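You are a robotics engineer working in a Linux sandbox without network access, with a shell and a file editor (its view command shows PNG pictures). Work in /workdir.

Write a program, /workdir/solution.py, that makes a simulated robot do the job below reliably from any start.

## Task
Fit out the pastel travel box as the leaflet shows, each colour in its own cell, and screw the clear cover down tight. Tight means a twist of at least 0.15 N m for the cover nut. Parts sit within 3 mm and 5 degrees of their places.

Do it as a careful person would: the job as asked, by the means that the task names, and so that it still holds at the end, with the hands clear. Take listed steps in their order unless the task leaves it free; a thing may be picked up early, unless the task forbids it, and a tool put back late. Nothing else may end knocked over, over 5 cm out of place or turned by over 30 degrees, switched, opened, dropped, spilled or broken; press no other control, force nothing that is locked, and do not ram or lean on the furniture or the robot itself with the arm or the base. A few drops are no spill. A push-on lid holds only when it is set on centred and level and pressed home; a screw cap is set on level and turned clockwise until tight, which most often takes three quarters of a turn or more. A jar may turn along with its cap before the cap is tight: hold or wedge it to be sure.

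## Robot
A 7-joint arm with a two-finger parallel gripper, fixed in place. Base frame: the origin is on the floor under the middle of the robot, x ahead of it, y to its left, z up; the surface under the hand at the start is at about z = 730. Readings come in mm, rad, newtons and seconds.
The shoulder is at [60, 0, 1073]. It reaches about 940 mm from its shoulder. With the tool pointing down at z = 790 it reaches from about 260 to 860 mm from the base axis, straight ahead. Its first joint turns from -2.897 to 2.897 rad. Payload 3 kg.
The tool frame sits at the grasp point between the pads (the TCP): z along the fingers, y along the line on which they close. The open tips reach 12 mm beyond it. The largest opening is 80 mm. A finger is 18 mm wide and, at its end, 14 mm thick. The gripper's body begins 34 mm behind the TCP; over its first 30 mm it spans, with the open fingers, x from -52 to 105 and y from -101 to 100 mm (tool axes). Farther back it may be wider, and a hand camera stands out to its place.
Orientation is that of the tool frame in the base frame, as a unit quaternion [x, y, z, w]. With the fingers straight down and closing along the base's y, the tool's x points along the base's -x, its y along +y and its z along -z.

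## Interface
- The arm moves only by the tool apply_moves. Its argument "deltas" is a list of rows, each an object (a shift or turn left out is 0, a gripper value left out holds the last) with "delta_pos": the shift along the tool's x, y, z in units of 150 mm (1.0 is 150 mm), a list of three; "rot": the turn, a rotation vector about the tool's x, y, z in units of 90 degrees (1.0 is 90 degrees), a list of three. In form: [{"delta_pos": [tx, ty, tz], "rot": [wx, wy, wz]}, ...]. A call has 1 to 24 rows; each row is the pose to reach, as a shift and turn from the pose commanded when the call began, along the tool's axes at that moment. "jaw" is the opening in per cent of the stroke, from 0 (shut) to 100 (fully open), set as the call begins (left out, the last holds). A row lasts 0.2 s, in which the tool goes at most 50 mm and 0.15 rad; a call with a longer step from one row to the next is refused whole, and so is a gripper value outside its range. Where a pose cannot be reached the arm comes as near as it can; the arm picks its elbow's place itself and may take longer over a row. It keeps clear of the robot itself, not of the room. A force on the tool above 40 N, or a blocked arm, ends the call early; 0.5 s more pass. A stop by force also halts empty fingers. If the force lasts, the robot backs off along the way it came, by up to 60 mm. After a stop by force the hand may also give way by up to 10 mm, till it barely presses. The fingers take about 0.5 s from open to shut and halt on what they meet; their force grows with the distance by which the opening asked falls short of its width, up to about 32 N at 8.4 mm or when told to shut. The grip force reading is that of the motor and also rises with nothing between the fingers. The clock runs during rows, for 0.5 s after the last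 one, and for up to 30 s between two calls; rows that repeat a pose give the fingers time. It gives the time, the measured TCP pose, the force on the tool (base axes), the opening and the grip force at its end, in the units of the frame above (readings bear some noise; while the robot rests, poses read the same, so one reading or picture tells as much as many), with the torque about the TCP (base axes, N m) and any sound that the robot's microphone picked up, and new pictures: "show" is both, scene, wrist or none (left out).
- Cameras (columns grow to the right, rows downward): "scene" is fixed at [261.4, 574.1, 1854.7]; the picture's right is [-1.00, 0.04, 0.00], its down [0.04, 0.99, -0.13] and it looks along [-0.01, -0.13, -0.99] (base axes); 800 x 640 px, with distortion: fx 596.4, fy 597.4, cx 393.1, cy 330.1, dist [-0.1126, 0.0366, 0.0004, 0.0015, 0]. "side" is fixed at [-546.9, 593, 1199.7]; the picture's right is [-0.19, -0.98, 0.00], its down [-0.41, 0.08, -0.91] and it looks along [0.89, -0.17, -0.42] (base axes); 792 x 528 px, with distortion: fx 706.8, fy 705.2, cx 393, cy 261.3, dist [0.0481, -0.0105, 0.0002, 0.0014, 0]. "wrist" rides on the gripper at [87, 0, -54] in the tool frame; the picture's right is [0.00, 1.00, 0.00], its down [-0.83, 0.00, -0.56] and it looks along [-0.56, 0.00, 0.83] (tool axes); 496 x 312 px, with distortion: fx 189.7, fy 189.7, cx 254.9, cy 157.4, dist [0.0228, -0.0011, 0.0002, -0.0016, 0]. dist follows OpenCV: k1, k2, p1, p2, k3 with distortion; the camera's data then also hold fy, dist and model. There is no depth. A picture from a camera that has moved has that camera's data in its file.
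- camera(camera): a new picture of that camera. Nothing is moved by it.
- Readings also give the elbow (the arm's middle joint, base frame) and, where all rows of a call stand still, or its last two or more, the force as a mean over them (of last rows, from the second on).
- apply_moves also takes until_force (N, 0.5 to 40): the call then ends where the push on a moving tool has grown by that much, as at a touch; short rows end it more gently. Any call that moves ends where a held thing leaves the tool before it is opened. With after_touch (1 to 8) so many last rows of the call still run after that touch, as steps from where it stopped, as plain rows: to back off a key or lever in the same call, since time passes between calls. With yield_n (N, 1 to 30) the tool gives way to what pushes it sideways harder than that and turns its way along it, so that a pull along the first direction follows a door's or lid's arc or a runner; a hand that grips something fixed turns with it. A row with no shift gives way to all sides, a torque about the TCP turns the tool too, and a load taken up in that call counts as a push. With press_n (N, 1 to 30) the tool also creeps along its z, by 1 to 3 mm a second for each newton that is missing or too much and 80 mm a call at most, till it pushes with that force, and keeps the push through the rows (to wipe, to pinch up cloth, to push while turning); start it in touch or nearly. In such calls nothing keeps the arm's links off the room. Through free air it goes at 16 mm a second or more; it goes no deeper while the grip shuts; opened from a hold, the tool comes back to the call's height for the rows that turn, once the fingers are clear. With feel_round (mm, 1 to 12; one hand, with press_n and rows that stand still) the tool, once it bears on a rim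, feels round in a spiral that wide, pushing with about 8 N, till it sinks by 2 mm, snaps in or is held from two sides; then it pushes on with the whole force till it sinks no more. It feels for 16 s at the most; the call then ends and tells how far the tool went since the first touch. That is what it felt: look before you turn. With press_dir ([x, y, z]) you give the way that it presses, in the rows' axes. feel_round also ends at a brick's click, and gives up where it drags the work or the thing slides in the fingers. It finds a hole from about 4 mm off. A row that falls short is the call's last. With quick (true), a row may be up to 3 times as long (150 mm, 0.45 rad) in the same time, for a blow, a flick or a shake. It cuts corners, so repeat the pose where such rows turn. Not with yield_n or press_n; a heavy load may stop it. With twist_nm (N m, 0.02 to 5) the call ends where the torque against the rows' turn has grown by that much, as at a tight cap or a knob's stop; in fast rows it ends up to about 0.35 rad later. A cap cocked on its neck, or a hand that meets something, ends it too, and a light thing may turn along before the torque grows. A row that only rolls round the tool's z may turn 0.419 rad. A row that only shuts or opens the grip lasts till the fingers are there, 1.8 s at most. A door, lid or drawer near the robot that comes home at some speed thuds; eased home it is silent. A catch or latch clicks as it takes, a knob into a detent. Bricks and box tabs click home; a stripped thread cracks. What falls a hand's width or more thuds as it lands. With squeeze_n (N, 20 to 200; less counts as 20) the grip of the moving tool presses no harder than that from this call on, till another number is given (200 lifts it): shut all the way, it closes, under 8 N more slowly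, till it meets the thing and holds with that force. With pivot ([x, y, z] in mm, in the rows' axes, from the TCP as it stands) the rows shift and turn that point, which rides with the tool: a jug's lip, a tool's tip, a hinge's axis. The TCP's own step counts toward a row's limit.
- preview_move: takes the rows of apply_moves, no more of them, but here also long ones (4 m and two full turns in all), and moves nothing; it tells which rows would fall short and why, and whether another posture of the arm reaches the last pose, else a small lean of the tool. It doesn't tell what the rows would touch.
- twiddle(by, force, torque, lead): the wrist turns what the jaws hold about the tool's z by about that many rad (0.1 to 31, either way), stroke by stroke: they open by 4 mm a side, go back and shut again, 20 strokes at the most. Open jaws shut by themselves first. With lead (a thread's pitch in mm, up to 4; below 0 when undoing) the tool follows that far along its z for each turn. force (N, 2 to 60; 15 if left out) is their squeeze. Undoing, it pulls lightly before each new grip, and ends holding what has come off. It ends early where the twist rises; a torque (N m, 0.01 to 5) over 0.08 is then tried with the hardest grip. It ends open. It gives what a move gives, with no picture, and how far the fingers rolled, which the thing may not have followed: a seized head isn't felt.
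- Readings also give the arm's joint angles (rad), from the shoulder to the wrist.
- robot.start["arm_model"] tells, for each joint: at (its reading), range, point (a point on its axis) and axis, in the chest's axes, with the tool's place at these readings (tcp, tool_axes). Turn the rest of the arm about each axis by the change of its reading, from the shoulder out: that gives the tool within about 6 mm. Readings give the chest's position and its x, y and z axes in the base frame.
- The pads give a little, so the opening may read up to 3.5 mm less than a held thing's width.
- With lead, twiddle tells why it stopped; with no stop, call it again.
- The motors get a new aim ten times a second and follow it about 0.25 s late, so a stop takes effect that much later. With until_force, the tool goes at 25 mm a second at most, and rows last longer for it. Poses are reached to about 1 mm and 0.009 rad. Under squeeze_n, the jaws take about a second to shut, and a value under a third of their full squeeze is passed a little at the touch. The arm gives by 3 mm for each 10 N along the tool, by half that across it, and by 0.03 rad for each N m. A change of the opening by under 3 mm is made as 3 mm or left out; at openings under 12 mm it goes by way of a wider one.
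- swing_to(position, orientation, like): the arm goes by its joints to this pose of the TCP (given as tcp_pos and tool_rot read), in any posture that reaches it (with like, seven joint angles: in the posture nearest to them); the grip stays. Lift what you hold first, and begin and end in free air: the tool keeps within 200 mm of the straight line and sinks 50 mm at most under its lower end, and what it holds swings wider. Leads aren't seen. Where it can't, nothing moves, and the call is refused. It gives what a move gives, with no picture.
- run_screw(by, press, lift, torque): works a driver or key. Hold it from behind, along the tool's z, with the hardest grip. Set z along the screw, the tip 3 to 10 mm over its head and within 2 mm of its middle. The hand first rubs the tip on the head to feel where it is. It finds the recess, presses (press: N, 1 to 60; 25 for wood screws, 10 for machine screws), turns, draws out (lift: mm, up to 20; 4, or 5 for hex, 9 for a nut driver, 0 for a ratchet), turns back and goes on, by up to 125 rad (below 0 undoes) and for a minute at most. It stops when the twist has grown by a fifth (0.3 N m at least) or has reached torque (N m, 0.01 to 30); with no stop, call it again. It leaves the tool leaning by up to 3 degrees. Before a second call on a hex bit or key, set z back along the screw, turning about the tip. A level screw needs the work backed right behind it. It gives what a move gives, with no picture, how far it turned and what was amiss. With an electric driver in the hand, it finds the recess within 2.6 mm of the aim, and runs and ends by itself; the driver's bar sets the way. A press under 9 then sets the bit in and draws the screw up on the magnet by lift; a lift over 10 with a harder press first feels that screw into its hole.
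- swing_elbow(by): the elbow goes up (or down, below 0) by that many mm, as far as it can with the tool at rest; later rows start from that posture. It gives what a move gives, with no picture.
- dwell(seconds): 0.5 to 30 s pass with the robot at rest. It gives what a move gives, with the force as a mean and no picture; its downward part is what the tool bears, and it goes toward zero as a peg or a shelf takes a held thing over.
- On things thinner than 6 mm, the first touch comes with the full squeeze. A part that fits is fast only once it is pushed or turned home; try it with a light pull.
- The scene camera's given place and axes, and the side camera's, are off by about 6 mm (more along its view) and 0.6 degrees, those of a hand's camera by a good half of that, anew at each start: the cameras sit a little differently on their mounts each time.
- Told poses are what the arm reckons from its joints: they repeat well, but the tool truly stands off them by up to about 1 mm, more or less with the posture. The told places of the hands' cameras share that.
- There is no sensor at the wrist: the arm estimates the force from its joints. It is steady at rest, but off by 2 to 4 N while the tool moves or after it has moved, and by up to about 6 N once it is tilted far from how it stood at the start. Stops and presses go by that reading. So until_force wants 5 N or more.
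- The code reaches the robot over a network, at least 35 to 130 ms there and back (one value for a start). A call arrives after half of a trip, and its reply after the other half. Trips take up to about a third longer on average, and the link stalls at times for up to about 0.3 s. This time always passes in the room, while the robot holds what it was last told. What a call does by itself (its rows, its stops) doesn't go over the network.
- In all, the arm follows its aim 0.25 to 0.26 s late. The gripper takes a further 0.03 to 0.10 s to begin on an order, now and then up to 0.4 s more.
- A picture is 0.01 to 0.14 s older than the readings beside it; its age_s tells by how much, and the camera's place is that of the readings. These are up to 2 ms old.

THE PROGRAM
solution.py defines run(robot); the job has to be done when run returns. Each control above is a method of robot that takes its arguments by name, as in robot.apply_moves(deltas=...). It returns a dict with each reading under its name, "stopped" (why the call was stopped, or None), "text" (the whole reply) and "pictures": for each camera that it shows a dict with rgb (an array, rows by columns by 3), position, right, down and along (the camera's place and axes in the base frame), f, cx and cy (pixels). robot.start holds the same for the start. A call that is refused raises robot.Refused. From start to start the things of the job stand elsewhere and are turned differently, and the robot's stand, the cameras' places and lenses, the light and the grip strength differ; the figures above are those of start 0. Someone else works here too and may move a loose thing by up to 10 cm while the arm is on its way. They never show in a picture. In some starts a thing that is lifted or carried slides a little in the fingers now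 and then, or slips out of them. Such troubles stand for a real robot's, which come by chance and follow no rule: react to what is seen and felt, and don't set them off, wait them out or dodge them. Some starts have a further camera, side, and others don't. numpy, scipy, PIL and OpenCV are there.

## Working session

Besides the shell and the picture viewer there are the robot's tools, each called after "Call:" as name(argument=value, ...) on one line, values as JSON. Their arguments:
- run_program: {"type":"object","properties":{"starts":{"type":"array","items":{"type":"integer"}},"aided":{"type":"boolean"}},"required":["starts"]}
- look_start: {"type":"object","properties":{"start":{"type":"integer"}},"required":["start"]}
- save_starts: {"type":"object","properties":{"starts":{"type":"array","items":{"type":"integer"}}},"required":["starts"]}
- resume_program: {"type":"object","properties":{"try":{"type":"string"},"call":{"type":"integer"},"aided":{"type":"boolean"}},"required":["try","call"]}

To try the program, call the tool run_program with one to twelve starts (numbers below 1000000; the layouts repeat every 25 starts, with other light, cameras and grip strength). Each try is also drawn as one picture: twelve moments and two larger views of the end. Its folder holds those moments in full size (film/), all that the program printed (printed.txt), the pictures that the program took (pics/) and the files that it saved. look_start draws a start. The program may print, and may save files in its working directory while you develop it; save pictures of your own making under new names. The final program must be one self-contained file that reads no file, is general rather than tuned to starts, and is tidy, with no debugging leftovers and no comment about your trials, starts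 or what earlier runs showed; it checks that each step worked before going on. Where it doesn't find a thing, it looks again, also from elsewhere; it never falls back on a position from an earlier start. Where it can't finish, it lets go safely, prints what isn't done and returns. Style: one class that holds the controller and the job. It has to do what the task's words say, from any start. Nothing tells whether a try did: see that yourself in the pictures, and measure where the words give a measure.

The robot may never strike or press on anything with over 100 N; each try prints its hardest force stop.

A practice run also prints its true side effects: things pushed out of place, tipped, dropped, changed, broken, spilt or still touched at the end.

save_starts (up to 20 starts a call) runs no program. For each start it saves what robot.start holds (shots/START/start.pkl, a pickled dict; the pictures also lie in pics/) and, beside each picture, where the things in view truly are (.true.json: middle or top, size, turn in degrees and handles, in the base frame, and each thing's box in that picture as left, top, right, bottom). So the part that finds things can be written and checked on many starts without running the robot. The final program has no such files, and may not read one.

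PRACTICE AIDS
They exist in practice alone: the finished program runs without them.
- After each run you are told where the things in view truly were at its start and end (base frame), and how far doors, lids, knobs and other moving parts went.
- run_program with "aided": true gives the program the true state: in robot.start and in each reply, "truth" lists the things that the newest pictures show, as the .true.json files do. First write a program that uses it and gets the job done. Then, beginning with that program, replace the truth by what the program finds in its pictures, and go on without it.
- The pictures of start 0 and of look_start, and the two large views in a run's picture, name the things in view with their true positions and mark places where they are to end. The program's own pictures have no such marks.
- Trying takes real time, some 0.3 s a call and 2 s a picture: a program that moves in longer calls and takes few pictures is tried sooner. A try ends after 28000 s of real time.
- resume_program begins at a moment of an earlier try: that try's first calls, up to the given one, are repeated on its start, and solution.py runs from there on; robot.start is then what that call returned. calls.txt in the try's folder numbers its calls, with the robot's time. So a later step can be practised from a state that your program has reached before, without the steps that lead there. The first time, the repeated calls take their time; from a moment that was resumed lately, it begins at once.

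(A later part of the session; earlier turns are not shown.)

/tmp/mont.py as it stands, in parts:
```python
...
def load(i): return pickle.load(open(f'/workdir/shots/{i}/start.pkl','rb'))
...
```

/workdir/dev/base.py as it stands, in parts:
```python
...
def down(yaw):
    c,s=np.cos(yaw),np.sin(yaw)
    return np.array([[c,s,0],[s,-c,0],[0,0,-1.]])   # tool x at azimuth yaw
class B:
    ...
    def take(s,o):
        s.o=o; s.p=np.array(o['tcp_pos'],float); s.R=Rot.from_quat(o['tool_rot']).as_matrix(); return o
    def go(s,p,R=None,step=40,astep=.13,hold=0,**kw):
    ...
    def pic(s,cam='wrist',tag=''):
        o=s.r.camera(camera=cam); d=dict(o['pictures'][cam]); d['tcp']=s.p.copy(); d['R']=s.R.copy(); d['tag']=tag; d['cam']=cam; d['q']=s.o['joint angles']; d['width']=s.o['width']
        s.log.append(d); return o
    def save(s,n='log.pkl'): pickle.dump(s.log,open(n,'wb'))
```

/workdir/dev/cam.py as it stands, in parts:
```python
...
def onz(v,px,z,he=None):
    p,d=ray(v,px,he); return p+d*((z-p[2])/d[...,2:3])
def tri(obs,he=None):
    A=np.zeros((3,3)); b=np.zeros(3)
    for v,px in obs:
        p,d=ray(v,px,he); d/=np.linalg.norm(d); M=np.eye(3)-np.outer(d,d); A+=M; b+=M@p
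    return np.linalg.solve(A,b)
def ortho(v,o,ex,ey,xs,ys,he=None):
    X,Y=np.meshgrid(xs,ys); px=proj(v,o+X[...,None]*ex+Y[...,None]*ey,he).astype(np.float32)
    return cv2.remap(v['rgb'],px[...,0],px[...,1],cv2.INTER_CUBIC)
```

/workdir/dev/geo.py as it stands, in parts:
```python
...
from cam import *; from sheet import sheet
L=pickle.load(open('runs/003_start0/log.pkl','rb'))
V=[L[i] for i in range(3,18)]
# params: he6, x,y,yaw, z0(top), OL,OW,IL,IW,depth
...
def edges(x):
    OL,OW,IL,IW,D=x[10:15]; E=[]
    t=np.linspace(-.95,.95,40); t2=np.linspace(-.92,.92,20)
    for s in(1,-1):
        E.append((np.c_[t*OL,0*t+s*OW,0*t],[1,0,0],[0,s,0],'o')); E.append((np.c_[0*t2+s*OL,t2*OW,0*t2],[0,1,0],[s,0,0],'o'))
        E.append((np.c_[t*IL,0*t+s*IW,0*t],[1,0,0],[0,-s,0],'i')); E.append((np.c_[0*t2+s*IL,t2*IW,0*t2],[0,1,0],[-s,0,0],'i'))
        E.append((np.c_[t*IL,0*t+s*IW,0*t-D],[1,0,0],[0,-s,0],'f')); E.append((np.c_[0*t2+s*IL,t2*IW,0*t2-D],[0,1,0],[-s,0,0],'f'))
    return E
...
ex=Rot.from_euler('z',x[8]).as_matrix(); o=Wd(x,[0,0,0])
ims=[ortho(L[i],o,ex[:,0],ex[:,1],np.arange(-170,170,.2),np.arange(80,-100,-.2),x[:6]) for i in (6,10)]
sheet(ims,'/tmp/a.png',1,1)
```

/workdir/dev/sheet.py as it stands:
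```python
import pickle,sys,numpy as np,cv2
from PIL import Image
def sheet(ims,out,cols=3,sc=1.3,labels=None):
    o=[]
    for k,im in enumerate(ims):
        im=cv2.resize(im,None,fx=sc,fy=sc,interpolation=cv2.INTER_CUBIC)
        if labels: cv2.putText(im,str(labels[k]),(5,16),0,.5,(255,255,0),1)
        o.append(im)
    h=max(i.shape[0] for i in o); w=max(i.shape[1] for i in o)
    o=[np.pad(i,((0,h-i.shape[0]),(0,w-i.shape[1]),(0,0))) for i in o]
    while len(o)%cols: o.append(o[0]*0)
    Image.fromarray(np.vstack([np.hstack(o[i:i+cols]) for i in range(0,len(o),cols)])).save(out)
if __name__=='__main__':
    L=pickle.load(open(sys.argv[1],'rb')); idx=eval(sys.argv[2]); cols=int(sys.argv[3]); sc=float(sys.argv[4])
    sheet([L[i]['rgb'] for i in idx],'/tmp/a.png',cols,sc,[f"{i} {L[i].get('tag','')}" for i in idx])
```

View /tmp/a.png

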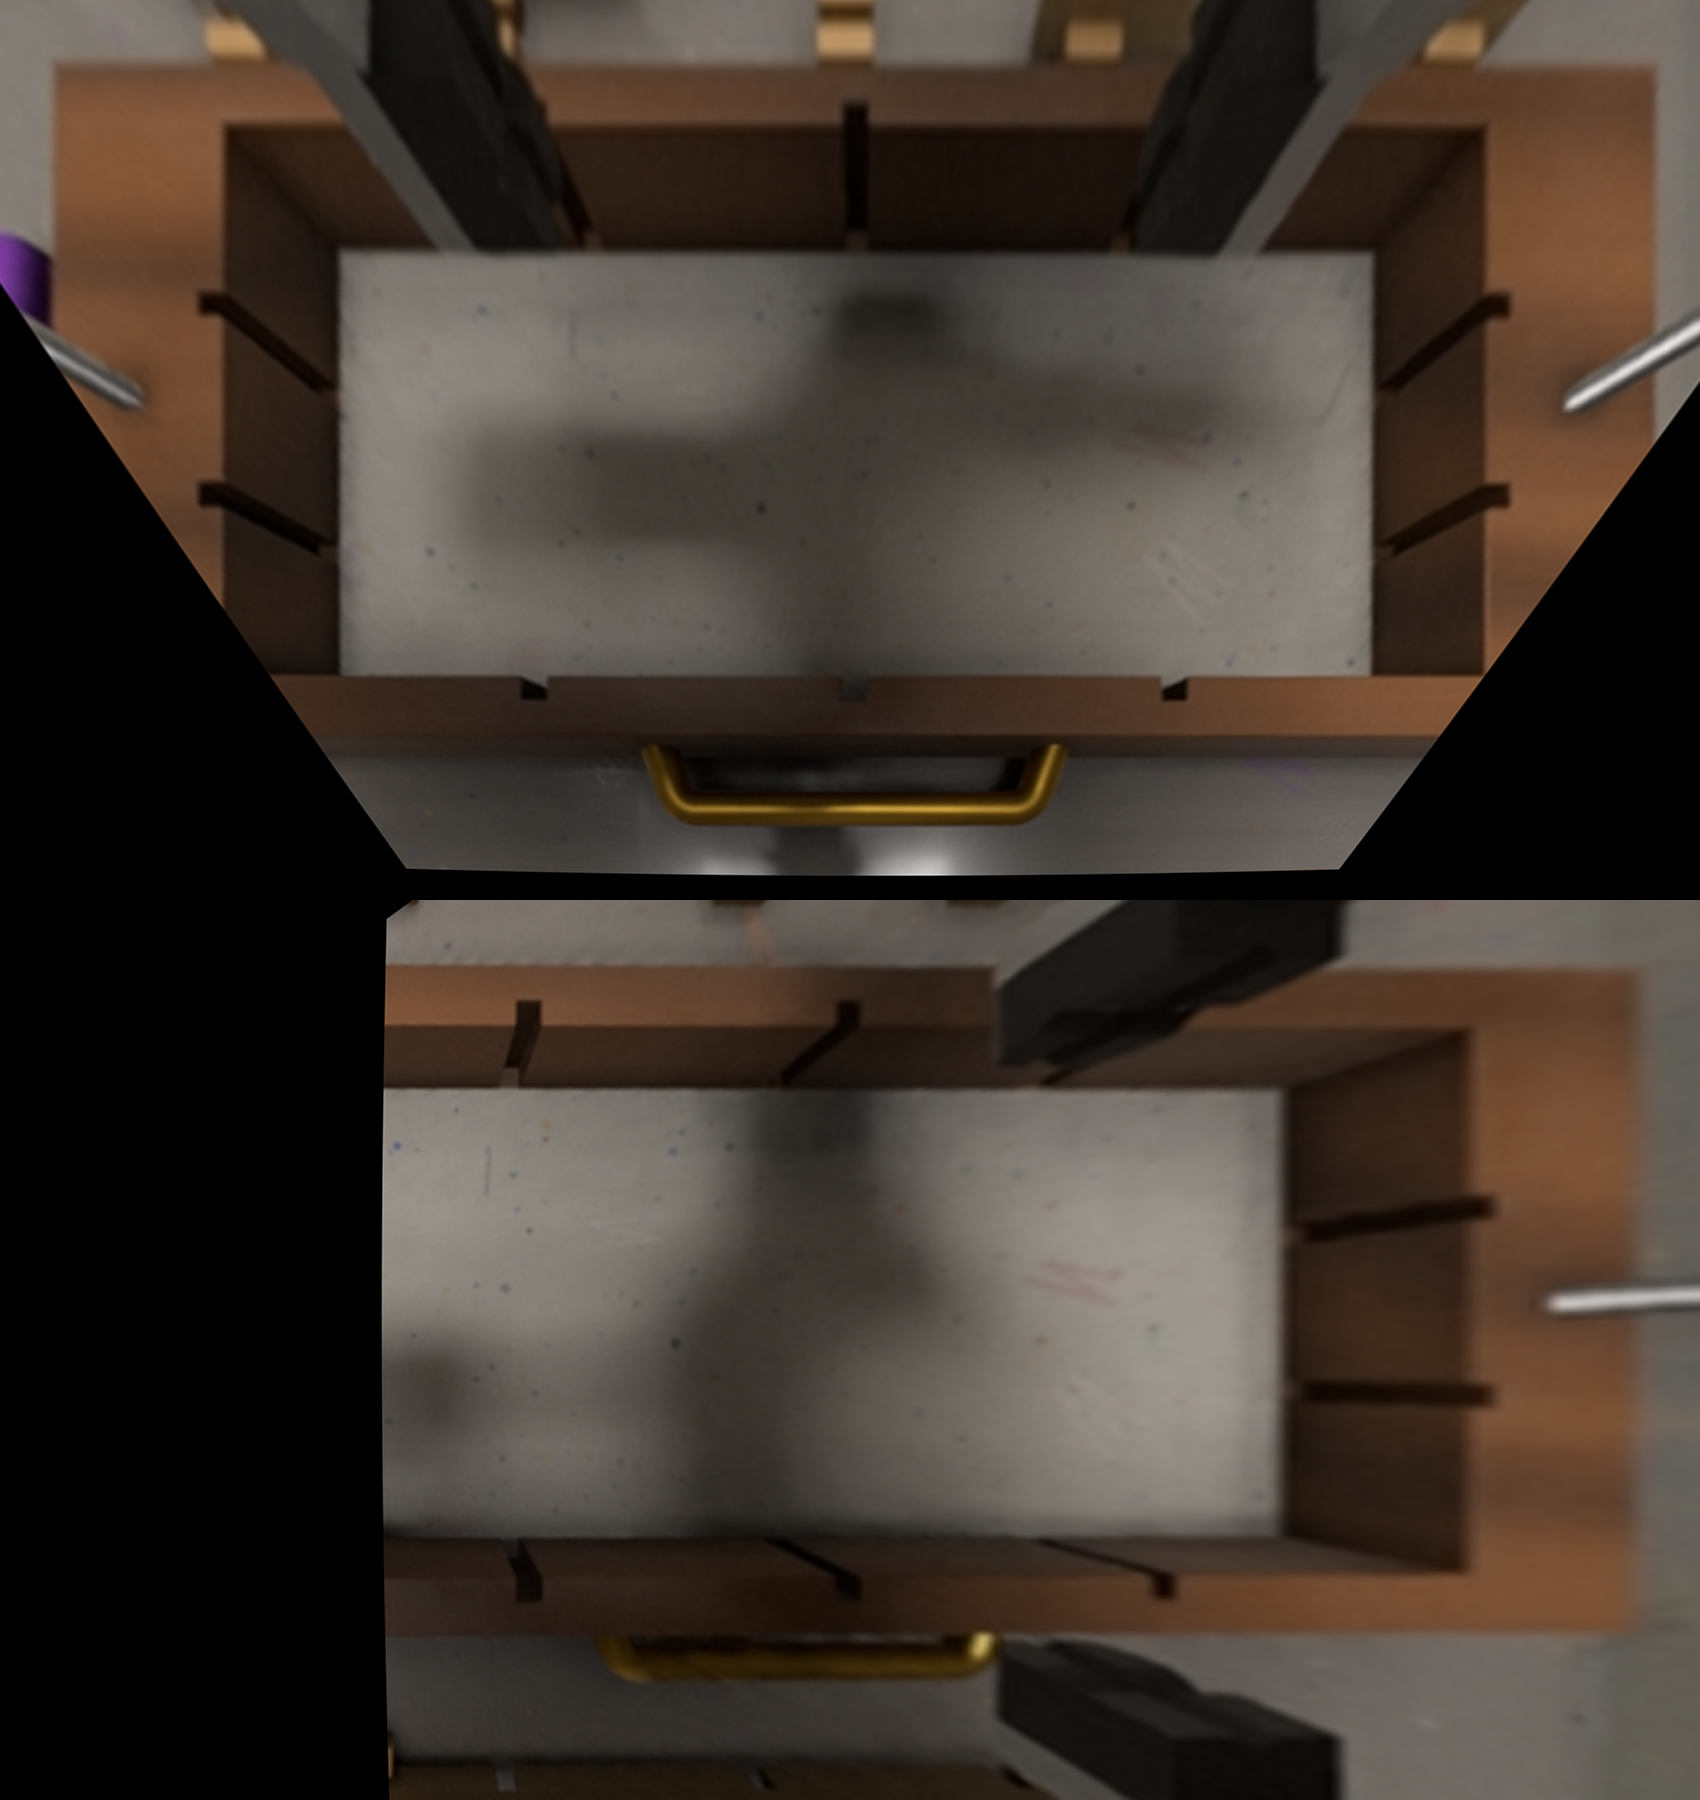

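```bash
cd /workdir; cat dev/base.py > solution.py; cat >> solution.py <<'E'
def run(robot):
    b=B(robot)
    t=[x for x in robot.start['truth'] if 'box' in x['name']][0]
    a=np.radians(t['yaw']); c=np.array(t['centre'],float); c[2]=739
    Rb=Rot.from_euler('z',a).as_matrix(); c+=Rb[:,1]*10
    W=lambda x,y,z: c+Rb@np.array([x,y,z],float)
    def T(yw,tl=0,rl=0): return down(a+np.radians(yw))@Rot.from_euler('y',-tl,degrees=True).as_matrix()@Rot.from_euler('x',rl,degrees=True).as_matrix()
    b.go(W(0,-50,200),T(-90))
    for x,y,z,yw,tl,rl in [(0,0,110,-90,0,0),(0,0,110,-90,20,0),(0,0,110,-90,-20,0),(0,0,110,-90,0,20),(0,0,110,-90,0,-20),(60,0,110,-180,0,0),(-60,0,110,0,0,0),(0,0,110,-45,0,0),(0,0,110,-135,0,0)]:
        b.go(W(x,y,z),T(yw,tl,rl),hold=1); b.pic(tag=str((x,y,z,yw,tl,rl)))
    b.go(W(0,0,110),T(-90),jaw=0,hold=2); b.pic(tag='shut')
    b.go(W(0,0,110),T(-90),jaw=30,hold=2); b.pic(tag='30')
    b.go(W(0,0,110),T(-90),jaw=100,hold=2); b.pic(tag='100')
    for x,y,z,yw,tl,rl in [(104,100,75,-90,0,0),(-120,110,75,-90,0,0),(143,30,75,-90,0,0),(143,0,75,-180,0,0),(280,0,75,-180,0,0),(280,0,55,-90,0,0),(280,100,55,-90,0,0),(280,-130,40,-90,0,0),(400,0,50,-90,0,0),(400,0,40,-135,0,0),(300,-100,80,-90,0,0),(70,-130,80,-90,0,0),(70,-130,45,-90,0,0),(0,-130,80,-90,0,0),(0,0,100,-90,0,0)]:
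        b.go(W(x,y,z),T(yw,tl,rl),hold=1); b.pic(tag=str((x,y,z,yw,tl,rl)))
    def state():
        v=robot.camera(camera='wrist')['pictures']['wrist']; return np.array(v['position']),np.column_stack([v['right'],v['down'],v['along']])
    p0,R0=state(); t0=b.p.copy(); Rt=b.R.copy()
    for k,(d,w) in enumerate([((0,0,0),0)]*2+[((0,.3,0),0)]*5+[((0,-.3,0),0)]*5+[((.5,0,0),0)]*3+[((0,0,0),.002)]*5+[((0,0,0),-.002)]*5+[((0,0,.5),0)]*3):
        o=b.take(robot.apply_moves(deltas=[{'delta_pos':list(np.array(d)/150),'rot':[0,0,w/np.pi*2]}]))
        p,R=state(); print(d,w,np.round(Rt.T@(b.p-t0),2),np.round(Rt.T@Rot.from_matrix(R@R0.T).as_rotvec(),4),o['ft_force'],o['time_s'])
    b.save()
E
```

```text
(no output)
```

Call:
run_program(starts=[0], aided=true)

```text
start 0: the program ran to its end; ended at 81 s after 113 calls; force stops 0; side effects: none; picture: runs/004_start0/film.png
truly, at the start (base frame, mm): pastel travel box middle [429.0, 387.0, 764.0], turned -45.0 degrees; short divider middle [203.0, 771.0, 745.0], turned 126.0 degrees; short divider middle [448.0, 571.0, 747.0], turned -45.0 degrees; short divider middle [593.0, 404.0, 747.0], turned -45.0 degrees; long divider middle [327.0, 284.0, 747.0], turned -45.0 degrees; long divider middle [352.0, 310.0, 747.0], turned -45.0 degrees; jumbo pastel middle [215.0, 587.0, 748.0], turned -46.0 degrees; jumbo pastel middle [98.0, 517.0, 748.0], turned 58.0 degrees; jumbo pastel middle [150.0, 436.0, 748.0], turned 30.0 degrees; jumbo pastel middle [122.0, 667.0, 748.0], turned -89.0 degrees; jumbo pastel middle [51.0, 560.0, 748.0], turned 67.0 degrees; jumbo pastel middle [375.0, 713.0, 748.0], turned -93.0 degrees; jumbo pastel middle [175.0, 634.0, 748.0], turned 51.0 degrees; jumbo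 pastel middle [315.0, 571.0, 748.0], turned -49.0 degrees; jumbo pastel middle [186.0, 525.0, 748.0], turned -101.0 degrees; jumbo pastel middle [273.0, 696.0, 748.0], turned -106.0 degrees
truly, at the end (base frame, mm): pastel travel box middle [429.0, 387.0, 764.0], turned -45.0 degrees; short divider middle [203.0, 771.0, 745.0], turned 126.0 degrees; short divider middle [448.0, 571.0, 747.0], turned -45.0 degrees; short divider middle [593.0, 404.0, 747.0], turned -45.0 degrees; long divider middle [327.0, 284.0, 747.0], turned -45.0 degrees; long divider middle [352.0, 310.0, 747.0], turned -45.0 degrees; jumbo pastel middle [215.0, 587.0, 748.0], turned -46.0 degrees; jumbo pastel middle [98.0, 517.0, 748.0], turned 58.0 degrees; jumbo pastel middle [150.0, 436.0, 748.0], turned 30.0 degrees; jumbo pastel middle [122.0, 667.0, 748.0], turned -89.0 degrees; jumbo pastel middle [51.0, 560.0, 748.0], turned 67.0 degrees; jumbo pastel middle [375.0, 713.0, 748.0], turned -93.0 degrees; jumbo pastel middle [175.0, 634.0, 748.0], turned 51.0 degrees; jumbo pastel middle [315.0, 571.0, 748.0], turned -49.0 degrees; jumbo pastel middle [186.0, 525.0, 748.0], turned -101.0 degrees; jumbo pastel middle [273.0, 696.0, 748.0], turned -106.0 degrees
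 -1.37, 2.541, 1.463, 1.093, -0.88] 80.2
go [436.1 394.1 839. ] err [ 0.53 -0.67 -0.4 ] [0.0018 0.0008 0.005 ] None 57.6 [-1.4, -1.7, -1.8] [2.066, 1.189, -1.342, 2.131, 1.351, 1.185, -0.768] 80.2
(0, 0, 0) 0 [0.21 0.21 0.  ] [-0.0003 -0.0008 -0.0001] [-1.4, -1.8, -1.7] 58.5
(0, 0, 0) 0 [0.14 0.14 0.  ] [-0.0003 -0.0007 -0.    ] [-1.4, -1.8, -1.8] 59.4
(0, 0.3, 0) 0 [-0.22  0.92  0.1 ] [-0.0002 -0.0004 -0.0003] [-0.8, -1.7, -2.0] 60.2
(0, 0.3, 0) 0 [-0.22  0.92  0.1 ] [-0.0002 -0.0006 -0.0004] [-0.9, -1.8, -2.0] 61.0
(0, 0.3, 0) 0 [0.2  1.77 0.  ] [-0.0003 -0.0007 -0.0003] [-0.2, -2.1, -0.9] 61.8
(0, 0.3, 0) 0 [0.2  1.63 0.  ] [-0.0002 -0.0006 -0.0003] [-0.1, -2.2, -0.9] 62.6
(0, 0.3, 0) 0 [0.2  1.63 0.  ] [-0.0002 -0.0006 -0.0002] [-0.1, -2.2, -0.9] 63.5
(0, -0.3, 0) 0 [0.2  1.63 0.  ] [-0.0002 -0.0006 -0.0002] [-0.1, -2.2, -0.9] 64.3
(0, -0.3, 0) 0 [0.2  1.63 0.  ] [-0.0002 -0.0006 -0.0002] [-0.1, -2.2, -1.0] 65.1
(0, -0.3, 0) 0 [0.2  1.63 0.  ] [-0.0002 -0.0006 -0.0003] [-0.1, -2.2, -1.0] 66.0
(0, -0.3, 0) 0 [-0.5   0.77  0.2 ] [-0.0002 -0.0005  0.    ] [-0.6, -1.7, -1.0] 66.8
(0, -0.3, 0) 0 [-0.5   0.92  0.1 ] [-0.0002 -0.0006 -0.0001] [-0.6, -1.8, -1.0] 67.6
(0.5, 0, 0) 0 [0.14 0.14 0.  ] [-0.0003 -0.0008 -0.0002] [0.1, 0.3, -0.8] 68.5
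(0.5, 0, 0) 0 [ 0.99  0.85 -0.2 ] [-0.0002 -0.0007 -0.0004] [0.3, 1.1, -0.4] 69.3
(0.5, 0, 0) 0 [ 0.99  0.71 -0.1 ] [-0.0002 -0.0006 -0.0002] [0.4, 1.1, -0.4] 70.1
(0, 0, 0) 0.002 [ 1.77  0.22 -0.  ] [-0.0001 -0.0004  0.0085] [-0.1, 0.0, -1.0] 71.0
(0, 0, 0) 0.002 [1.7  0.15 0.1 ] [-0.     -0.0003  0.0085] [-0.1, 0.1, -1.0] 71.8
(0, 0, 0) 0.002 [1.7  0.15 0.1 ] [-0.     -0.0003  0.0085] [-0.1, 0.0, -1.0] 72.6
(0, 0, 0) 0.002 [1.7  0.15 0.1 ] [-0.     -0.0003  0.0085] [-0.1, 0.0, -0.9] 73.4
(0, 0, 0) 0.002 [1.7  0.15 0.1 ] [-0.0002 -0.0006  0.0179] [0.6, 0.5, -0.6] 74.2
(0, 0, 0) -0.002 [1.7  0.15 0.1 ] [-0.0001 -0.0006  0.0172] [0.6, 0.5, -0.6] 75.1
(0, 0, 0) -0.002 [1.7  0.15 0.1 ] [-0.0003 -0.0005  0.0082] [-0.2, 0.3, -1.3] 75.9
(0, 0, 0) -0.002 [ 1.7   0.15 -0.  ] [-0.0002 -0.0006  0.0084] [-0.1, 0.3, -1.3] 76.7
(0, 0, 0) -0.002 [1.7  0.15 0.1 ] [-0.0002 -0.0005  0.0085] [-0.1, 0.3, -1.3] 77.5
(0, 0, 0) -0.002 [ 1.7   0.15 -0.  ] [-0.0002 -0.0005  0.0084] [-0.1, 0.3, -1.3] 78.4
(0, 0, 0.5) 0 [ 1.7   0.15 -0.  ] [-0.0002 -0.0005  0.0084] [-0.2, 0.3, -1.4] 79.2
(0, 0, 0.5) 0 [1.41 0.43 0.9 ] [-0.0001 -0.0002  0.0085] [-0.8, 0.0, -1.3] 80.0
(0, 0, 0.5) 0 [1.41 0.43 0.8 ] [-0.0001 -0.0003  0.0084] [-0.8, 0.0, -1.4] 80.9
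```

```bash
cd /workdir; sed -i "s#runs/003_start0#runs/004_start0#; s#range(3,18)#range(0,9)#; s#for i in (6,10)#for i in (0,5)#" dev/geo.py; python3 dev/geo.py | tail -4; python3 dev/sheet.py runs/004_start0/log.pkl "[9,10,12,13,14,15,16,17,19,20,21,24]" 3 1.3
```

```text
  1.581223e+02  6.604880e+01  1.245038e+02  5.431840e+01  2.078140e+01] 2060 0.25190922732614296
[-1.091700e+00  1.105400e+00  1.438100e+00  4.000000e-04 -6.500000e-03
 -1.300000e-03  4.354652e+02  3.942532e+02 -7.866000e-01  7.693728e+02
  1.580703e+02  6.602140e+01  1.244711e+02  5.429360e+01  2.079560e+01] 2048 0.25139978789737416
```

View /tmp/a.png

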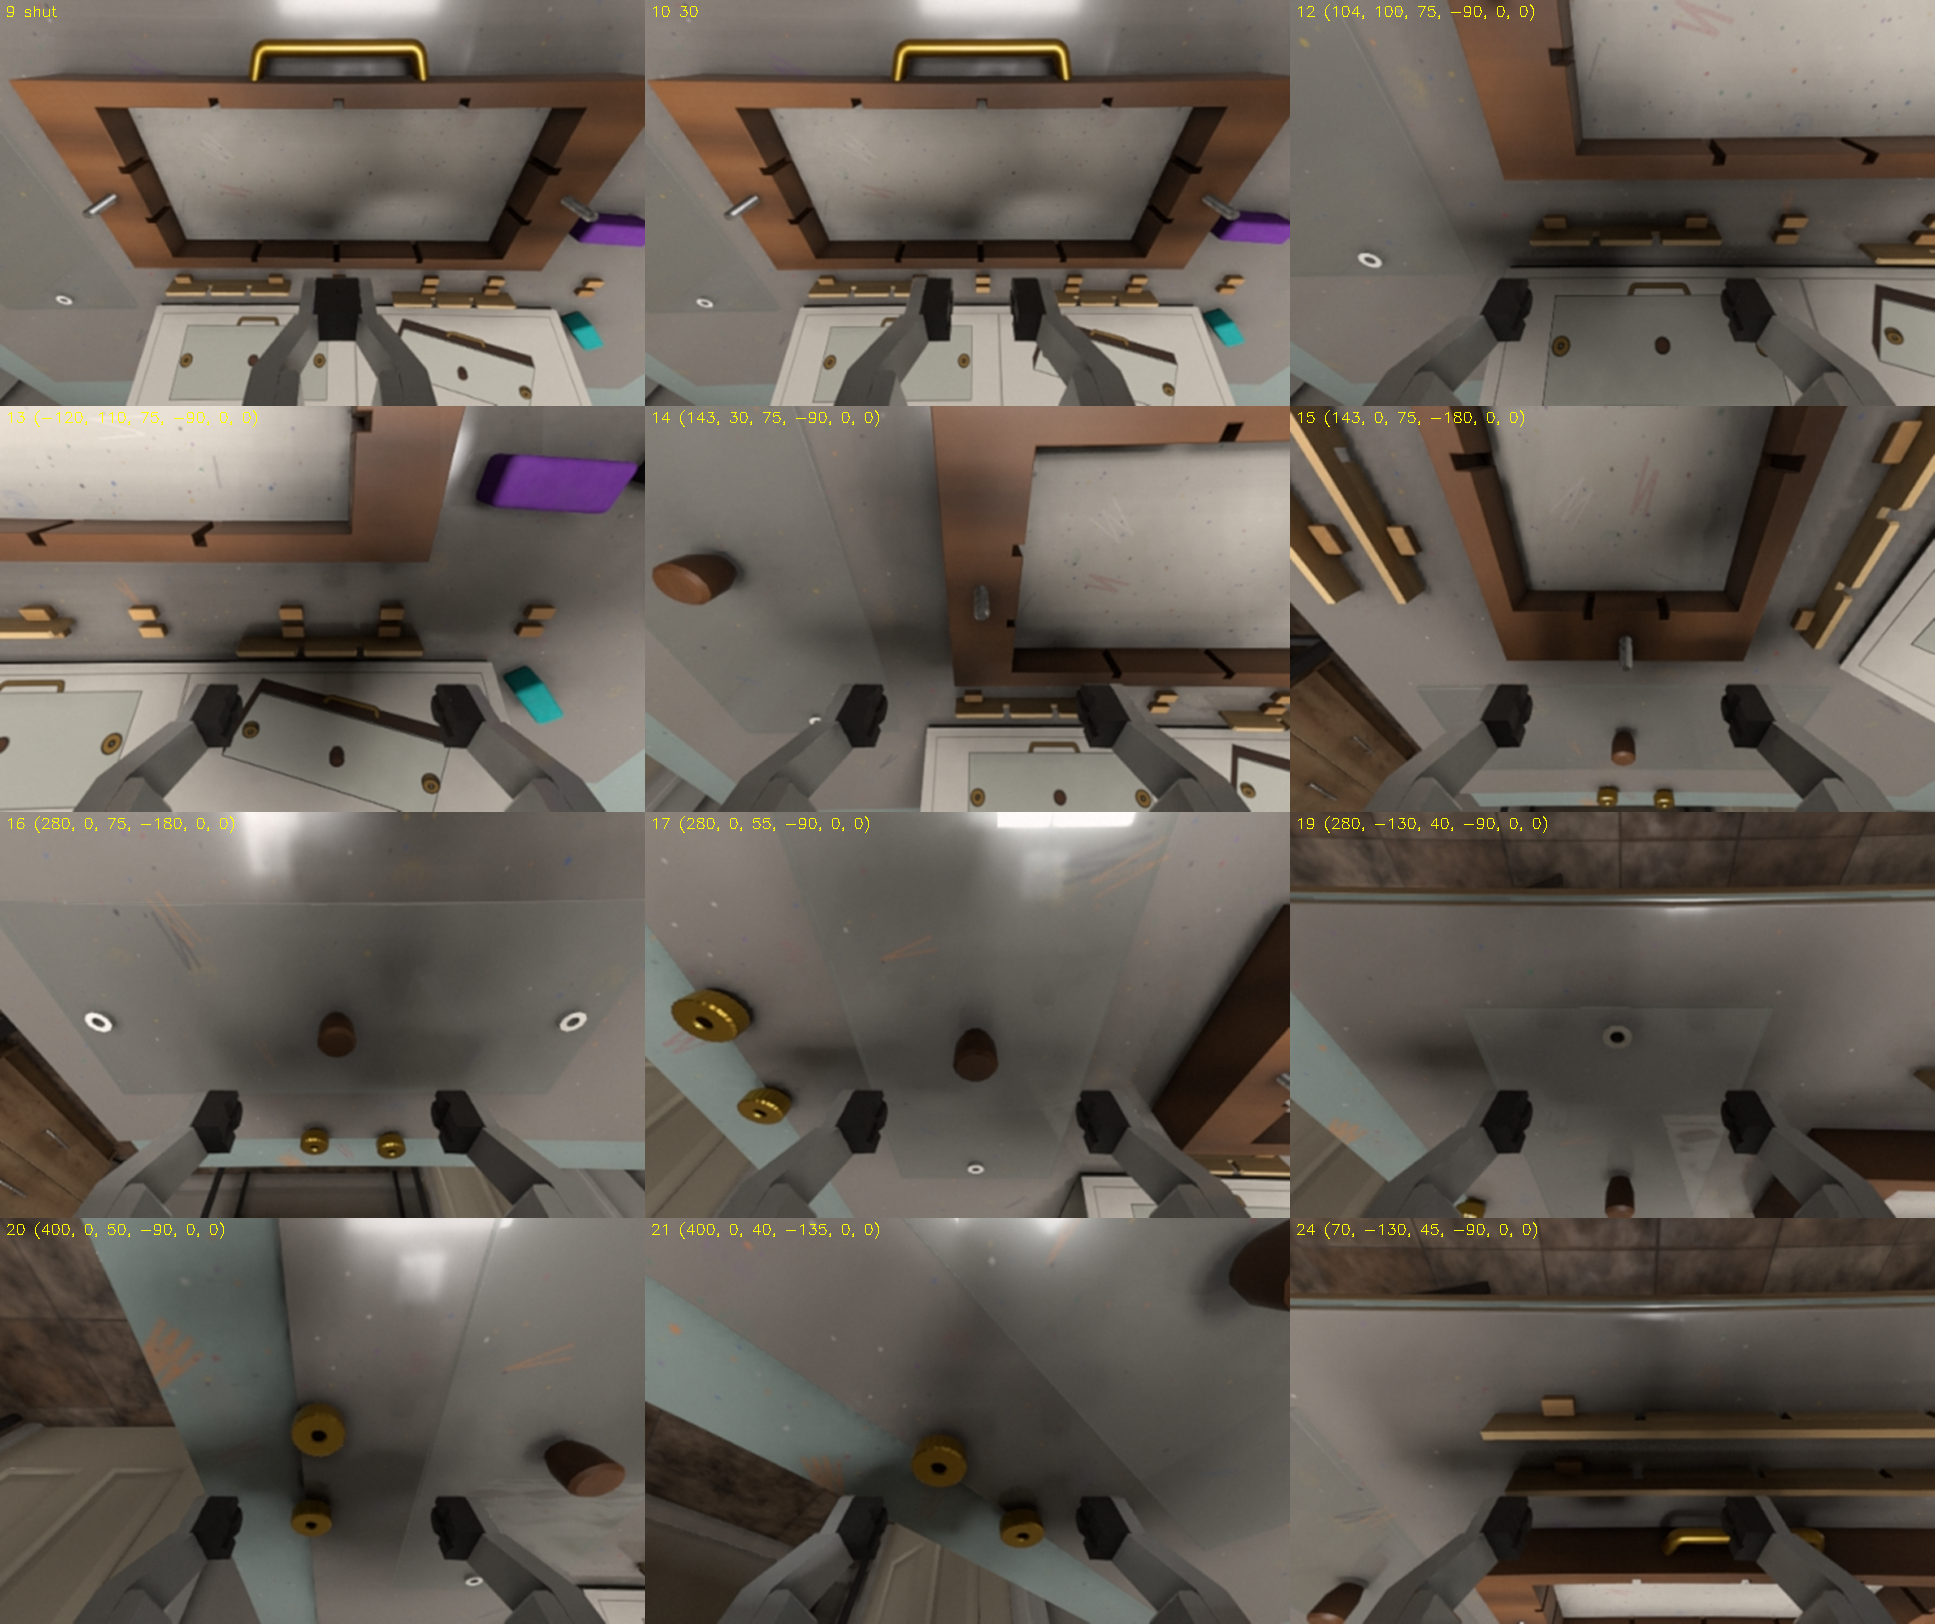

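```bash
cd /workdir; python3 - <<'E'
s=open('dev/geo.py').read()
s=s.replace("V=[L[i] for i in range(0,9)]","L3=pickle.load(open('runs/003_start0/log.pkl','rb')); V=[L[i] for i in range(0,9)]+[L3[i] for i in range(3,18)]")
s=s.replace("OL,OW,IL,IW,D=x[10:15]","OL,OW,IL,IW,D=160,67,126,55,x[14]")
s=s[:s.index("ex=Rot")]
open('dev/geo.py','w').write(s)
E
python3 dev/geo.py | tail -3
cat > dev/geo2.py <<'E'
import sys; sys.path.insert(0,'/workdir/dev')
from cam import *; from sheet import sheet
L=pickle.load(open('runs/004_start0/log.pkl','rb')); L3=pickle.load(open('runs/003_start0/log.pkl','rb'))
x=np.load('/tmp/x0.npy'); he=x[:6]; Rb=Rot.from_euler('z',x[8]).as_matrix(); o=np.array([x[6],x[7],738.7])
loc=lambda P:np.round((P-o)@Rb,1); W=lambda *p:o+Rb@np.array(p,float)
X,Y,Z=Rb.T
def off(i,px,base=(0,0)): return np.array(px)/1.0
# leaflet corners (from 2x sheet)
def s2(i,u,v):
    k=i-20; return (L3[i],((np.array([u-992*(k%2),v-624*(k//2)])+.5)/2-.5))
for nm,ob in {'bl':[s2(20,694,124),s2(21,1915,124),s2(25,1771,1515)],'br':[s2(21,1177,124),s2(22,408,751),s2(25,1285,1515)],
  'mid5':[s2(20,502,445),s2(21,1720,446),s2(24,521,1533),s2(25,1647,1727)],'mid8':[s2(20,143,445),s2(21,1367,445),s2(22,600,1069),s2(23,1549,912),s2(24,107,1530)],
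  'tr':[s2(23,1326,1153),s2(25,1279,1868)],'tl':[s2(24,745,1779),s2(25,1779,1866)]}.items(): print(nm,loc(tri(ob,he)))
a=[ortho(L[12],W(0,115.5,0),X,Z,np.arange(35,175,.1),np.arange(22,-5,-.1),he),ortho(L[15],W(0,115.5,0),X,Z,np.arange(35,175,.1),np.arange(22,-5,-.1),he),
ortho(L[24],W(0,-157,0),X,Z,np.arange(0,140,.1),np.arange(22,-5,-.1),he),ortho(L3[9],W(0,-117,0),X,Z,np.arange(0,140,.1),np.arange(22,-5,-.1),he),
np.hstack([ortho(L[i],W(0,0,0),X,Z,np.arange(125,160,.1),np.arange(55,28,-.1),he) for i in (14,0)]+[ortho(L[15],W(143,0,0),Y,Z,np.arange(-17.5,17.5,.1),np.arange(55,28,-.1),he),ortho(L3[9],W(143,0,0),Y,Z,np.arange(-17.5,17.5,.1),np.arange(55,28,-.1),he)])]
sheet(a,'/tmp/a.png',1,1)
def s13(i,k,u,v): return (L[i],(np.array([u-645*(k%3),v-406*(k//3)])+.5)/1.3-.5)
print('hole',loc(onz(*s13(16,6,98,1022),741.7,he)),loc(onz(*s13(16,6,573,1021),741.7,he)),loc(tri([s13(16,6,98,1022),s13(19,8,1617,1037)],he)),loc(tri([s13(16,6,573,1021),s13(17,7,976,1169),s13(12,2,1369,260)],he)))
print('knobtop',loc(tri([s13(16,6,336,1041),s13(17,7,976,1065),s13(14,4,680,581),s13(20,9,595,1477)],he)))
print('nut',loc(tri([s13(20,9,318,1436),s13(21,10,938,1468),s13(17,7,703,1023)],he)))
p=tri([s13(20,9,318,1436),s13(21,10,938,1468),s13(17,7,703,1023)],he)
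print(loc(onz(*s13(20,9,292,1436),p[2],he)),loc(onz(*s13(20,9,344,1436),p[2],he)))
E
python3 dev/geo2.py
```

```text
[-1.574400e+00  1.050300e+00  2.139000e-01  1.900000e-03 -2.700000e-03
 -2.100000e-03  4.352382e+02  3.947139e+02 -7.842000e-01  7.685185e+02
  1.600780e+02  6.700000e+01  1.260000e+02  5.500000e+01  2.106610e+01] 4578 0.250738453914249
bl [-230.2  153.1    6.5]
br [191.1 153.4   5.8]
mid5 [-120.8  242.8  165.3]
mid8 [ 81.2 243.7 164.5]
tr [193.  307.7 266.2]
tl [-232.8  306.7  266.4]
hole [ 284.1 -145.3    3. ] [284.  145.2   3. ] [ 283.5 -144.1    4.1] [283.2 143.7   4.2]
knobtop [283.2  -1.2  23.7]
nut [409.2 -18.4  14.1]
[421.2 -18.4  14.1] [397.3 -18.2  14.1]
```

View /tmp/a.png

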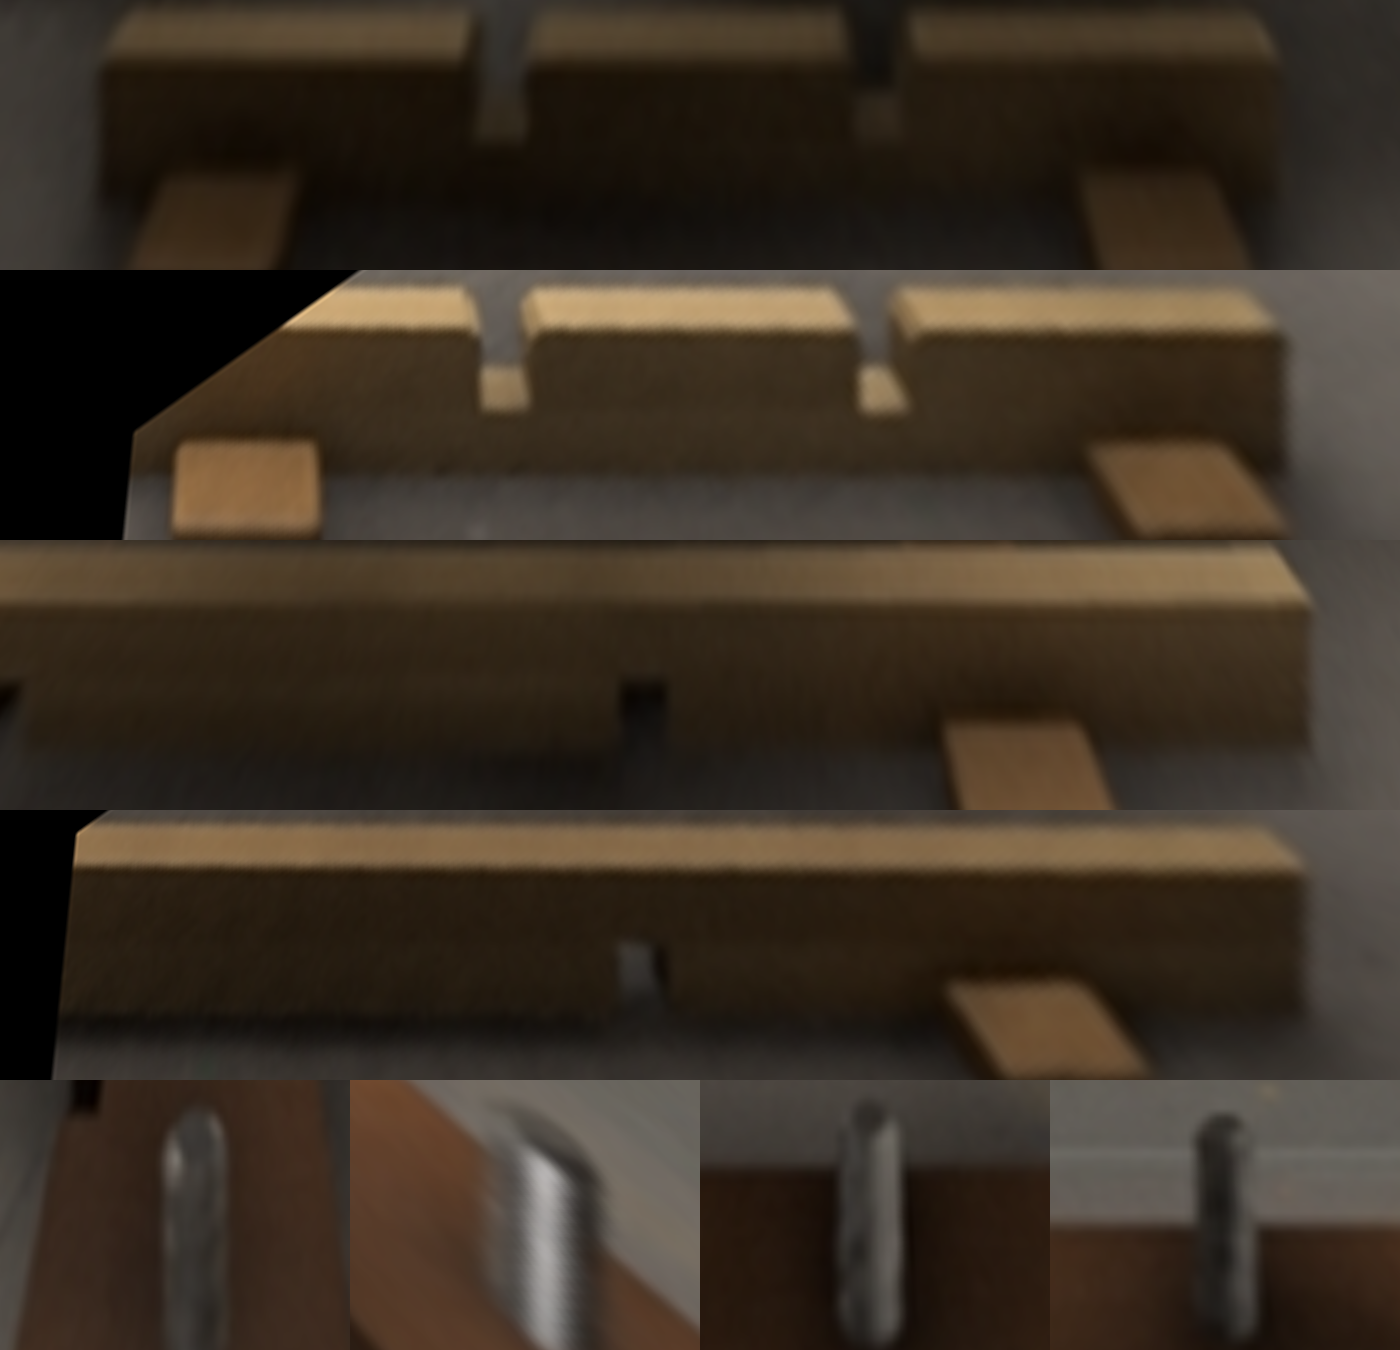

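```bash
cd /workdir; cat dev/base.py > solution.py; cat >> solution.py <<'E'
def run(robot):
    b=B(robot)
    a=-.7842; c=np.array([435.24,394.71,738.7]); Rb=Rot.from_euler('z',a).as_matrix()
    W=lambda x,y,z: c+Rb@np.array([x,y,z],float)
    def T(yw,tl=0,rl=0): return down(a+np.radians(yw))@Rot.from_euler('y',-tl,degrees=True).as_matrix()@Rot.from_euler('x',rl,degrees=True).as_matrix()
    def rep(t): print('   ##',t,np.round((b.p-c)@Rb,1),b.o['ft_force'],b.o['moment'],b.o['stopped'], '|', b.o['text'].split('time_s')[0][:300])
    b.go(W(0,-50,200),T(-90),jaw=0)
    b.go(W(0,0,40),T(-90)); b.go(W(0,0,15),until_force=5,step=5); rep('floor')
    b.go(W(0,0,80)); b.go(W(0,200,170),T(-90)); b.pic(tag='before'); b.go(W(0,200,80),until_force=5,step=5); rep('leaflet'); b.pic(tag='touch')
    b.go(W(0,200,170)); b.pic(tag='after')
    b.go(W(0,80,170),T(-180)); b.go(W(0,100,110)); b.pic('side'); b.go(W(0,100,40),until_force=5,step=5); rep('body'); b.pic('side'); b.pic('scene')
    b.go(W(0,80,170)); b.go(W(-250,-60,120),T(-90)); b.go(W(0,-95,120),T(-90)); b.go(W(90,-90,30),T(-180)); b.go(W(90,-90,5),until_force=5,step=5); rep('mat')
    b.go(W(90,-90,120)); b.go(W(0,0,140),T(-90)); b.pic('side')
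    b.save()
E
```

```text
(no output)
```

Call:
run_program(starts=[0])

```text
start 0: the program ran to its end; ended at 36 s after 24 calls; force stops 0; side effects: none; picture: runs/005_start0/film.png
truly, at the start (base frame, mm): pastel travel box middle [429.0, 387.0, 764.0], turned -45.0 degrees; short divider middle [203.0, 771.0, 745.0], turned 126.0 degrees; short divider middle [448.0, 571.0, 747.0], turned -45.0 degrees; short divider middle [593.0, 404.0, 747.0], turned -45.0 degrees; long divider middle [327.0, 284.0, 747.0], turned -45.0 degrees; long divider middle [352.0, 310.0, 747.0], turned -45.0 degrees; jumbo pastel middle [215.0, 587.0, 748.0], turned -46.0 degrees; jumbo pastel middle [98.0, 517.0, 748.0], turned 58.0 degrees; jumbo pastel middle [150.0, 436.0, 748.0], turned 30.0 degrees; jumbo pastel middle [122.0, 667.0, 748.0], turned -89.0 degrees; jumbo pastel middle [51.0, 560.0, 748.0], turned 67.0 degrees; jumbo pastel middle [375.0, 713.0, 748.0], turned -93.0 degrees; jumbo pastel middle [175.0, 634.0, 748.0], turned 51.0 degrees; jumbo pastel middle [315.0, 571.0, 748.0], turned -49.0 degrees; jumbo pastel middle [186.0, 525.0, 748.0], turned -101.0 degrees; jumbo pastel middle [273.0, 696.0, 748.0], turned -106.0 degrees
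truly, at the end (base frame, mm): pastel travel box middle [429.0, 387.0, 764.0], turned -45.0 degrees; short divider middle [203.0, 771.0, 745.0], turned 126.0 degrees; short divider middle [448.0, 571.0, 747.0], turned -45.0 degrees; short divider middle [593.0, 404.0, 747.0], turned -45.0 degrees; long divider middle [327.0, 284.0, 747.0], turned -45.0 degrees; long divider middle [352.0, 310.0, 747.0], turned -45.0 degrees; jumbo pastel middle [215.0, 587.0, 748.0], turned -46.0 degrees; jumbo pastel middle [98.0, 517.0, 748.0], turned 58.0 degrees; jumbo pastel middle [150.0, 436.0, 748.0], turned 30.0 degrees; jumbo pastel middle [122.0, 667.0, 748.0], turned -89.0 degrees; jumbo pastel middle [51.0, 560.0, 748.0], turned 67.0 degrees; jumbo pastel middle [375.0, 713.0, 748.0], turned -93.0 degrees; jumbo pastel middle [175.0, 634.0, 748.0], turned 51.0 degrees; jumbo pastel middle [315.0, 571.0, 748.0], turned -49.0 degrees; jumbo pastel middle [186.0, 525.0, 748.0], turned -101.0 degrees; jumbo pastel middle [273.0, 696.0, 748.0], turned -106.0 degrees
 much as was asked; the commanded pose now lies on the row's line, as far along as the tool got | 
go [576.5 536.3 908.7] err [ 0.11 -0.   -0.1 ] [-0.0015  0.0037  0.    ] None 11.7 [0.5, 0.3, -1.4] [0.89, 0.796, -0.12, 1.3, 0.099, 1.052, -0.031] 0.0
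go [491.7 451.3 908.7] err [-0.04 -0.65 -0.5 ] [ 0.0014 -0.0071 -0.0035] None 14.9 [0.8, 1.5, -0.9] [1.213, 0.461, -0.433, 1.929, 0.258, 0.799, 1.428] 0.0
go [505.9 465.5 848.7] err [-0.27  0.49 -0.2 ] [-0.     -0.      0.0037] None 15.9 [0.0, 0.8, -0.9] [1.157, 0.621, -0.375, 1.84, 0.316, 0.737, 1.393] 0.0
go [505.9 465.5 778.7] err [-0.37 -0.21  3.8 ] [0. 0. 0.] stopped in row 14: the force on the tool changed by as much as was asked; the commanded pose now lies on the row's line, as far along as the tool got 19.6 [-0.2, -1.0, 0.2] [1.115, 0.749, -0.319, 1.815, 0.363, 0.628, 1.363] 0.0
   ## body [-0.1 99.6 43.8] [-0.2, -1.0, 0.2] [0.03, 0.0, 0.0] stopped in row 14: the force on the tool changed by as much as was asked; the commanded pose now lies on the row's line, as far along as the tool got | 
go [491.7 451.3 908.7] err [-0.14  0.05 -0.1 ] [ 0.0018 -0.0008  0.0026] None 21.1 [0.3, -0.3, -0.6] [1.19, 0.457, -0.407, 1.925, 0.241, 0.799, 1.435] 0.0
go [215.9 528.8 858.7] err [0.12 0.8  1.1 ] [-0.0037 -0.0015 -0.0026] None 24.2 [1.5, 0.0, -1.8] [1.335, 0.346, -0.049, 2.213, 0.026, 0.585, 0.482] 0.0
go [368.1 327.5 858.7] err [ 0.35 -0.35 -1.6 ] [ 0.0055  0.0023 -0.0007] None 26.2 [0.0, 1.6, -1.2] [0.99, 0.131, -0.168, 2.571, 0.061, 0.442, -0.017] 0.0
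go [435.4 267.4 768.7] err [ 0.01 -0.23  1.  ] [-0.0029  0.0034 -0.0017] None 29.4 [-0.6, 0.9, -0.9] [1.042, 0.445, -0.333, 2.464, 0.506, 0.295, 1.037] 0.0
go [435.4 267.4 743.7] err [-0.49 -0.13  7.8 ] [0.     0.     0.0018] stopped in row 6: the force on the tool changed by as much as was asked; the commanded pose now lies on the row's line, as far along as the tool got 31.1 [-1.5, 0.5, 1.6] [1.0, 0.497, -0.283, 2.445, 0.545, 0.258, 1.004] 0.0
   ## mat [ 89.7 -90.4  12.8] [-1.5, 0.5, 1.6] [0.02, -0.14, 0.03] stopped in row 6: the force on the tool changed by as much as was asked; the commanded pose now lies on the row's line, as far along as the tool got | 
go [435.4 267.4 858.7] err [-0.39  0.27 -0.8 ] [-0.0026 -0.0011  0.    ] None 32.3 [0.7, 1.3, -2.6] [1.21, 0.183, -0.56, 2.525, 0.208, 0.476, 1.255] 0.0
go [435.2 394.7 878.7] err [1.26 0.19 0.9 ] [-0.0045  0.0003 -0.0007] None 35.5 [-0.3, -0.3, -1.1] [1.08, 0.298, -0.267, 2.236, 0.129, 0.625, -0.068] 0.0
```

```bash
cd /workdir; grep '##' runs/005_start0/printed.txt | cut -c1-120; python3 - <<'E'
import pickle,sys; sys.path.insert(0,'dev')
from sheet import sheet
L=pickle.load(open('runs/005_start0/log.pkl','rb'))
sheet([L[0]['rgb'][:,50:450],L[2]['rgb'][:,50:450],L[4]['rgb'][30:342,130:530],L[6]['rgb'][0:312,180:580]],'/tmp/a.png',2,2)
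E
```

```text
   ## floor [-0.  -0.5 21.1] [0.5, 0.5, -0.4] [0.0, 0.02, -0.02] stopped in row 5: the force on the tool changed by as m
   ## leaflet [  0.4 200.6 133.1] [-2.0, -1.8, 0.6] [0.2, -0.22, 0.06] stopped in row 10: the force on the tool changed 
   ## body [-0.1 99.6 43.8] [-0.2, -1.0, 0.2] [0.03, 0.0, 0.0] stopped in row 14: the force on the tool changed by as mu
   ## mat [ 89.7 -90.4  12.8] [-1.5, 0.5, 1.6] [0.02, -0.14, 0.03] stopped in row 6: the force on the tool changed by as
```

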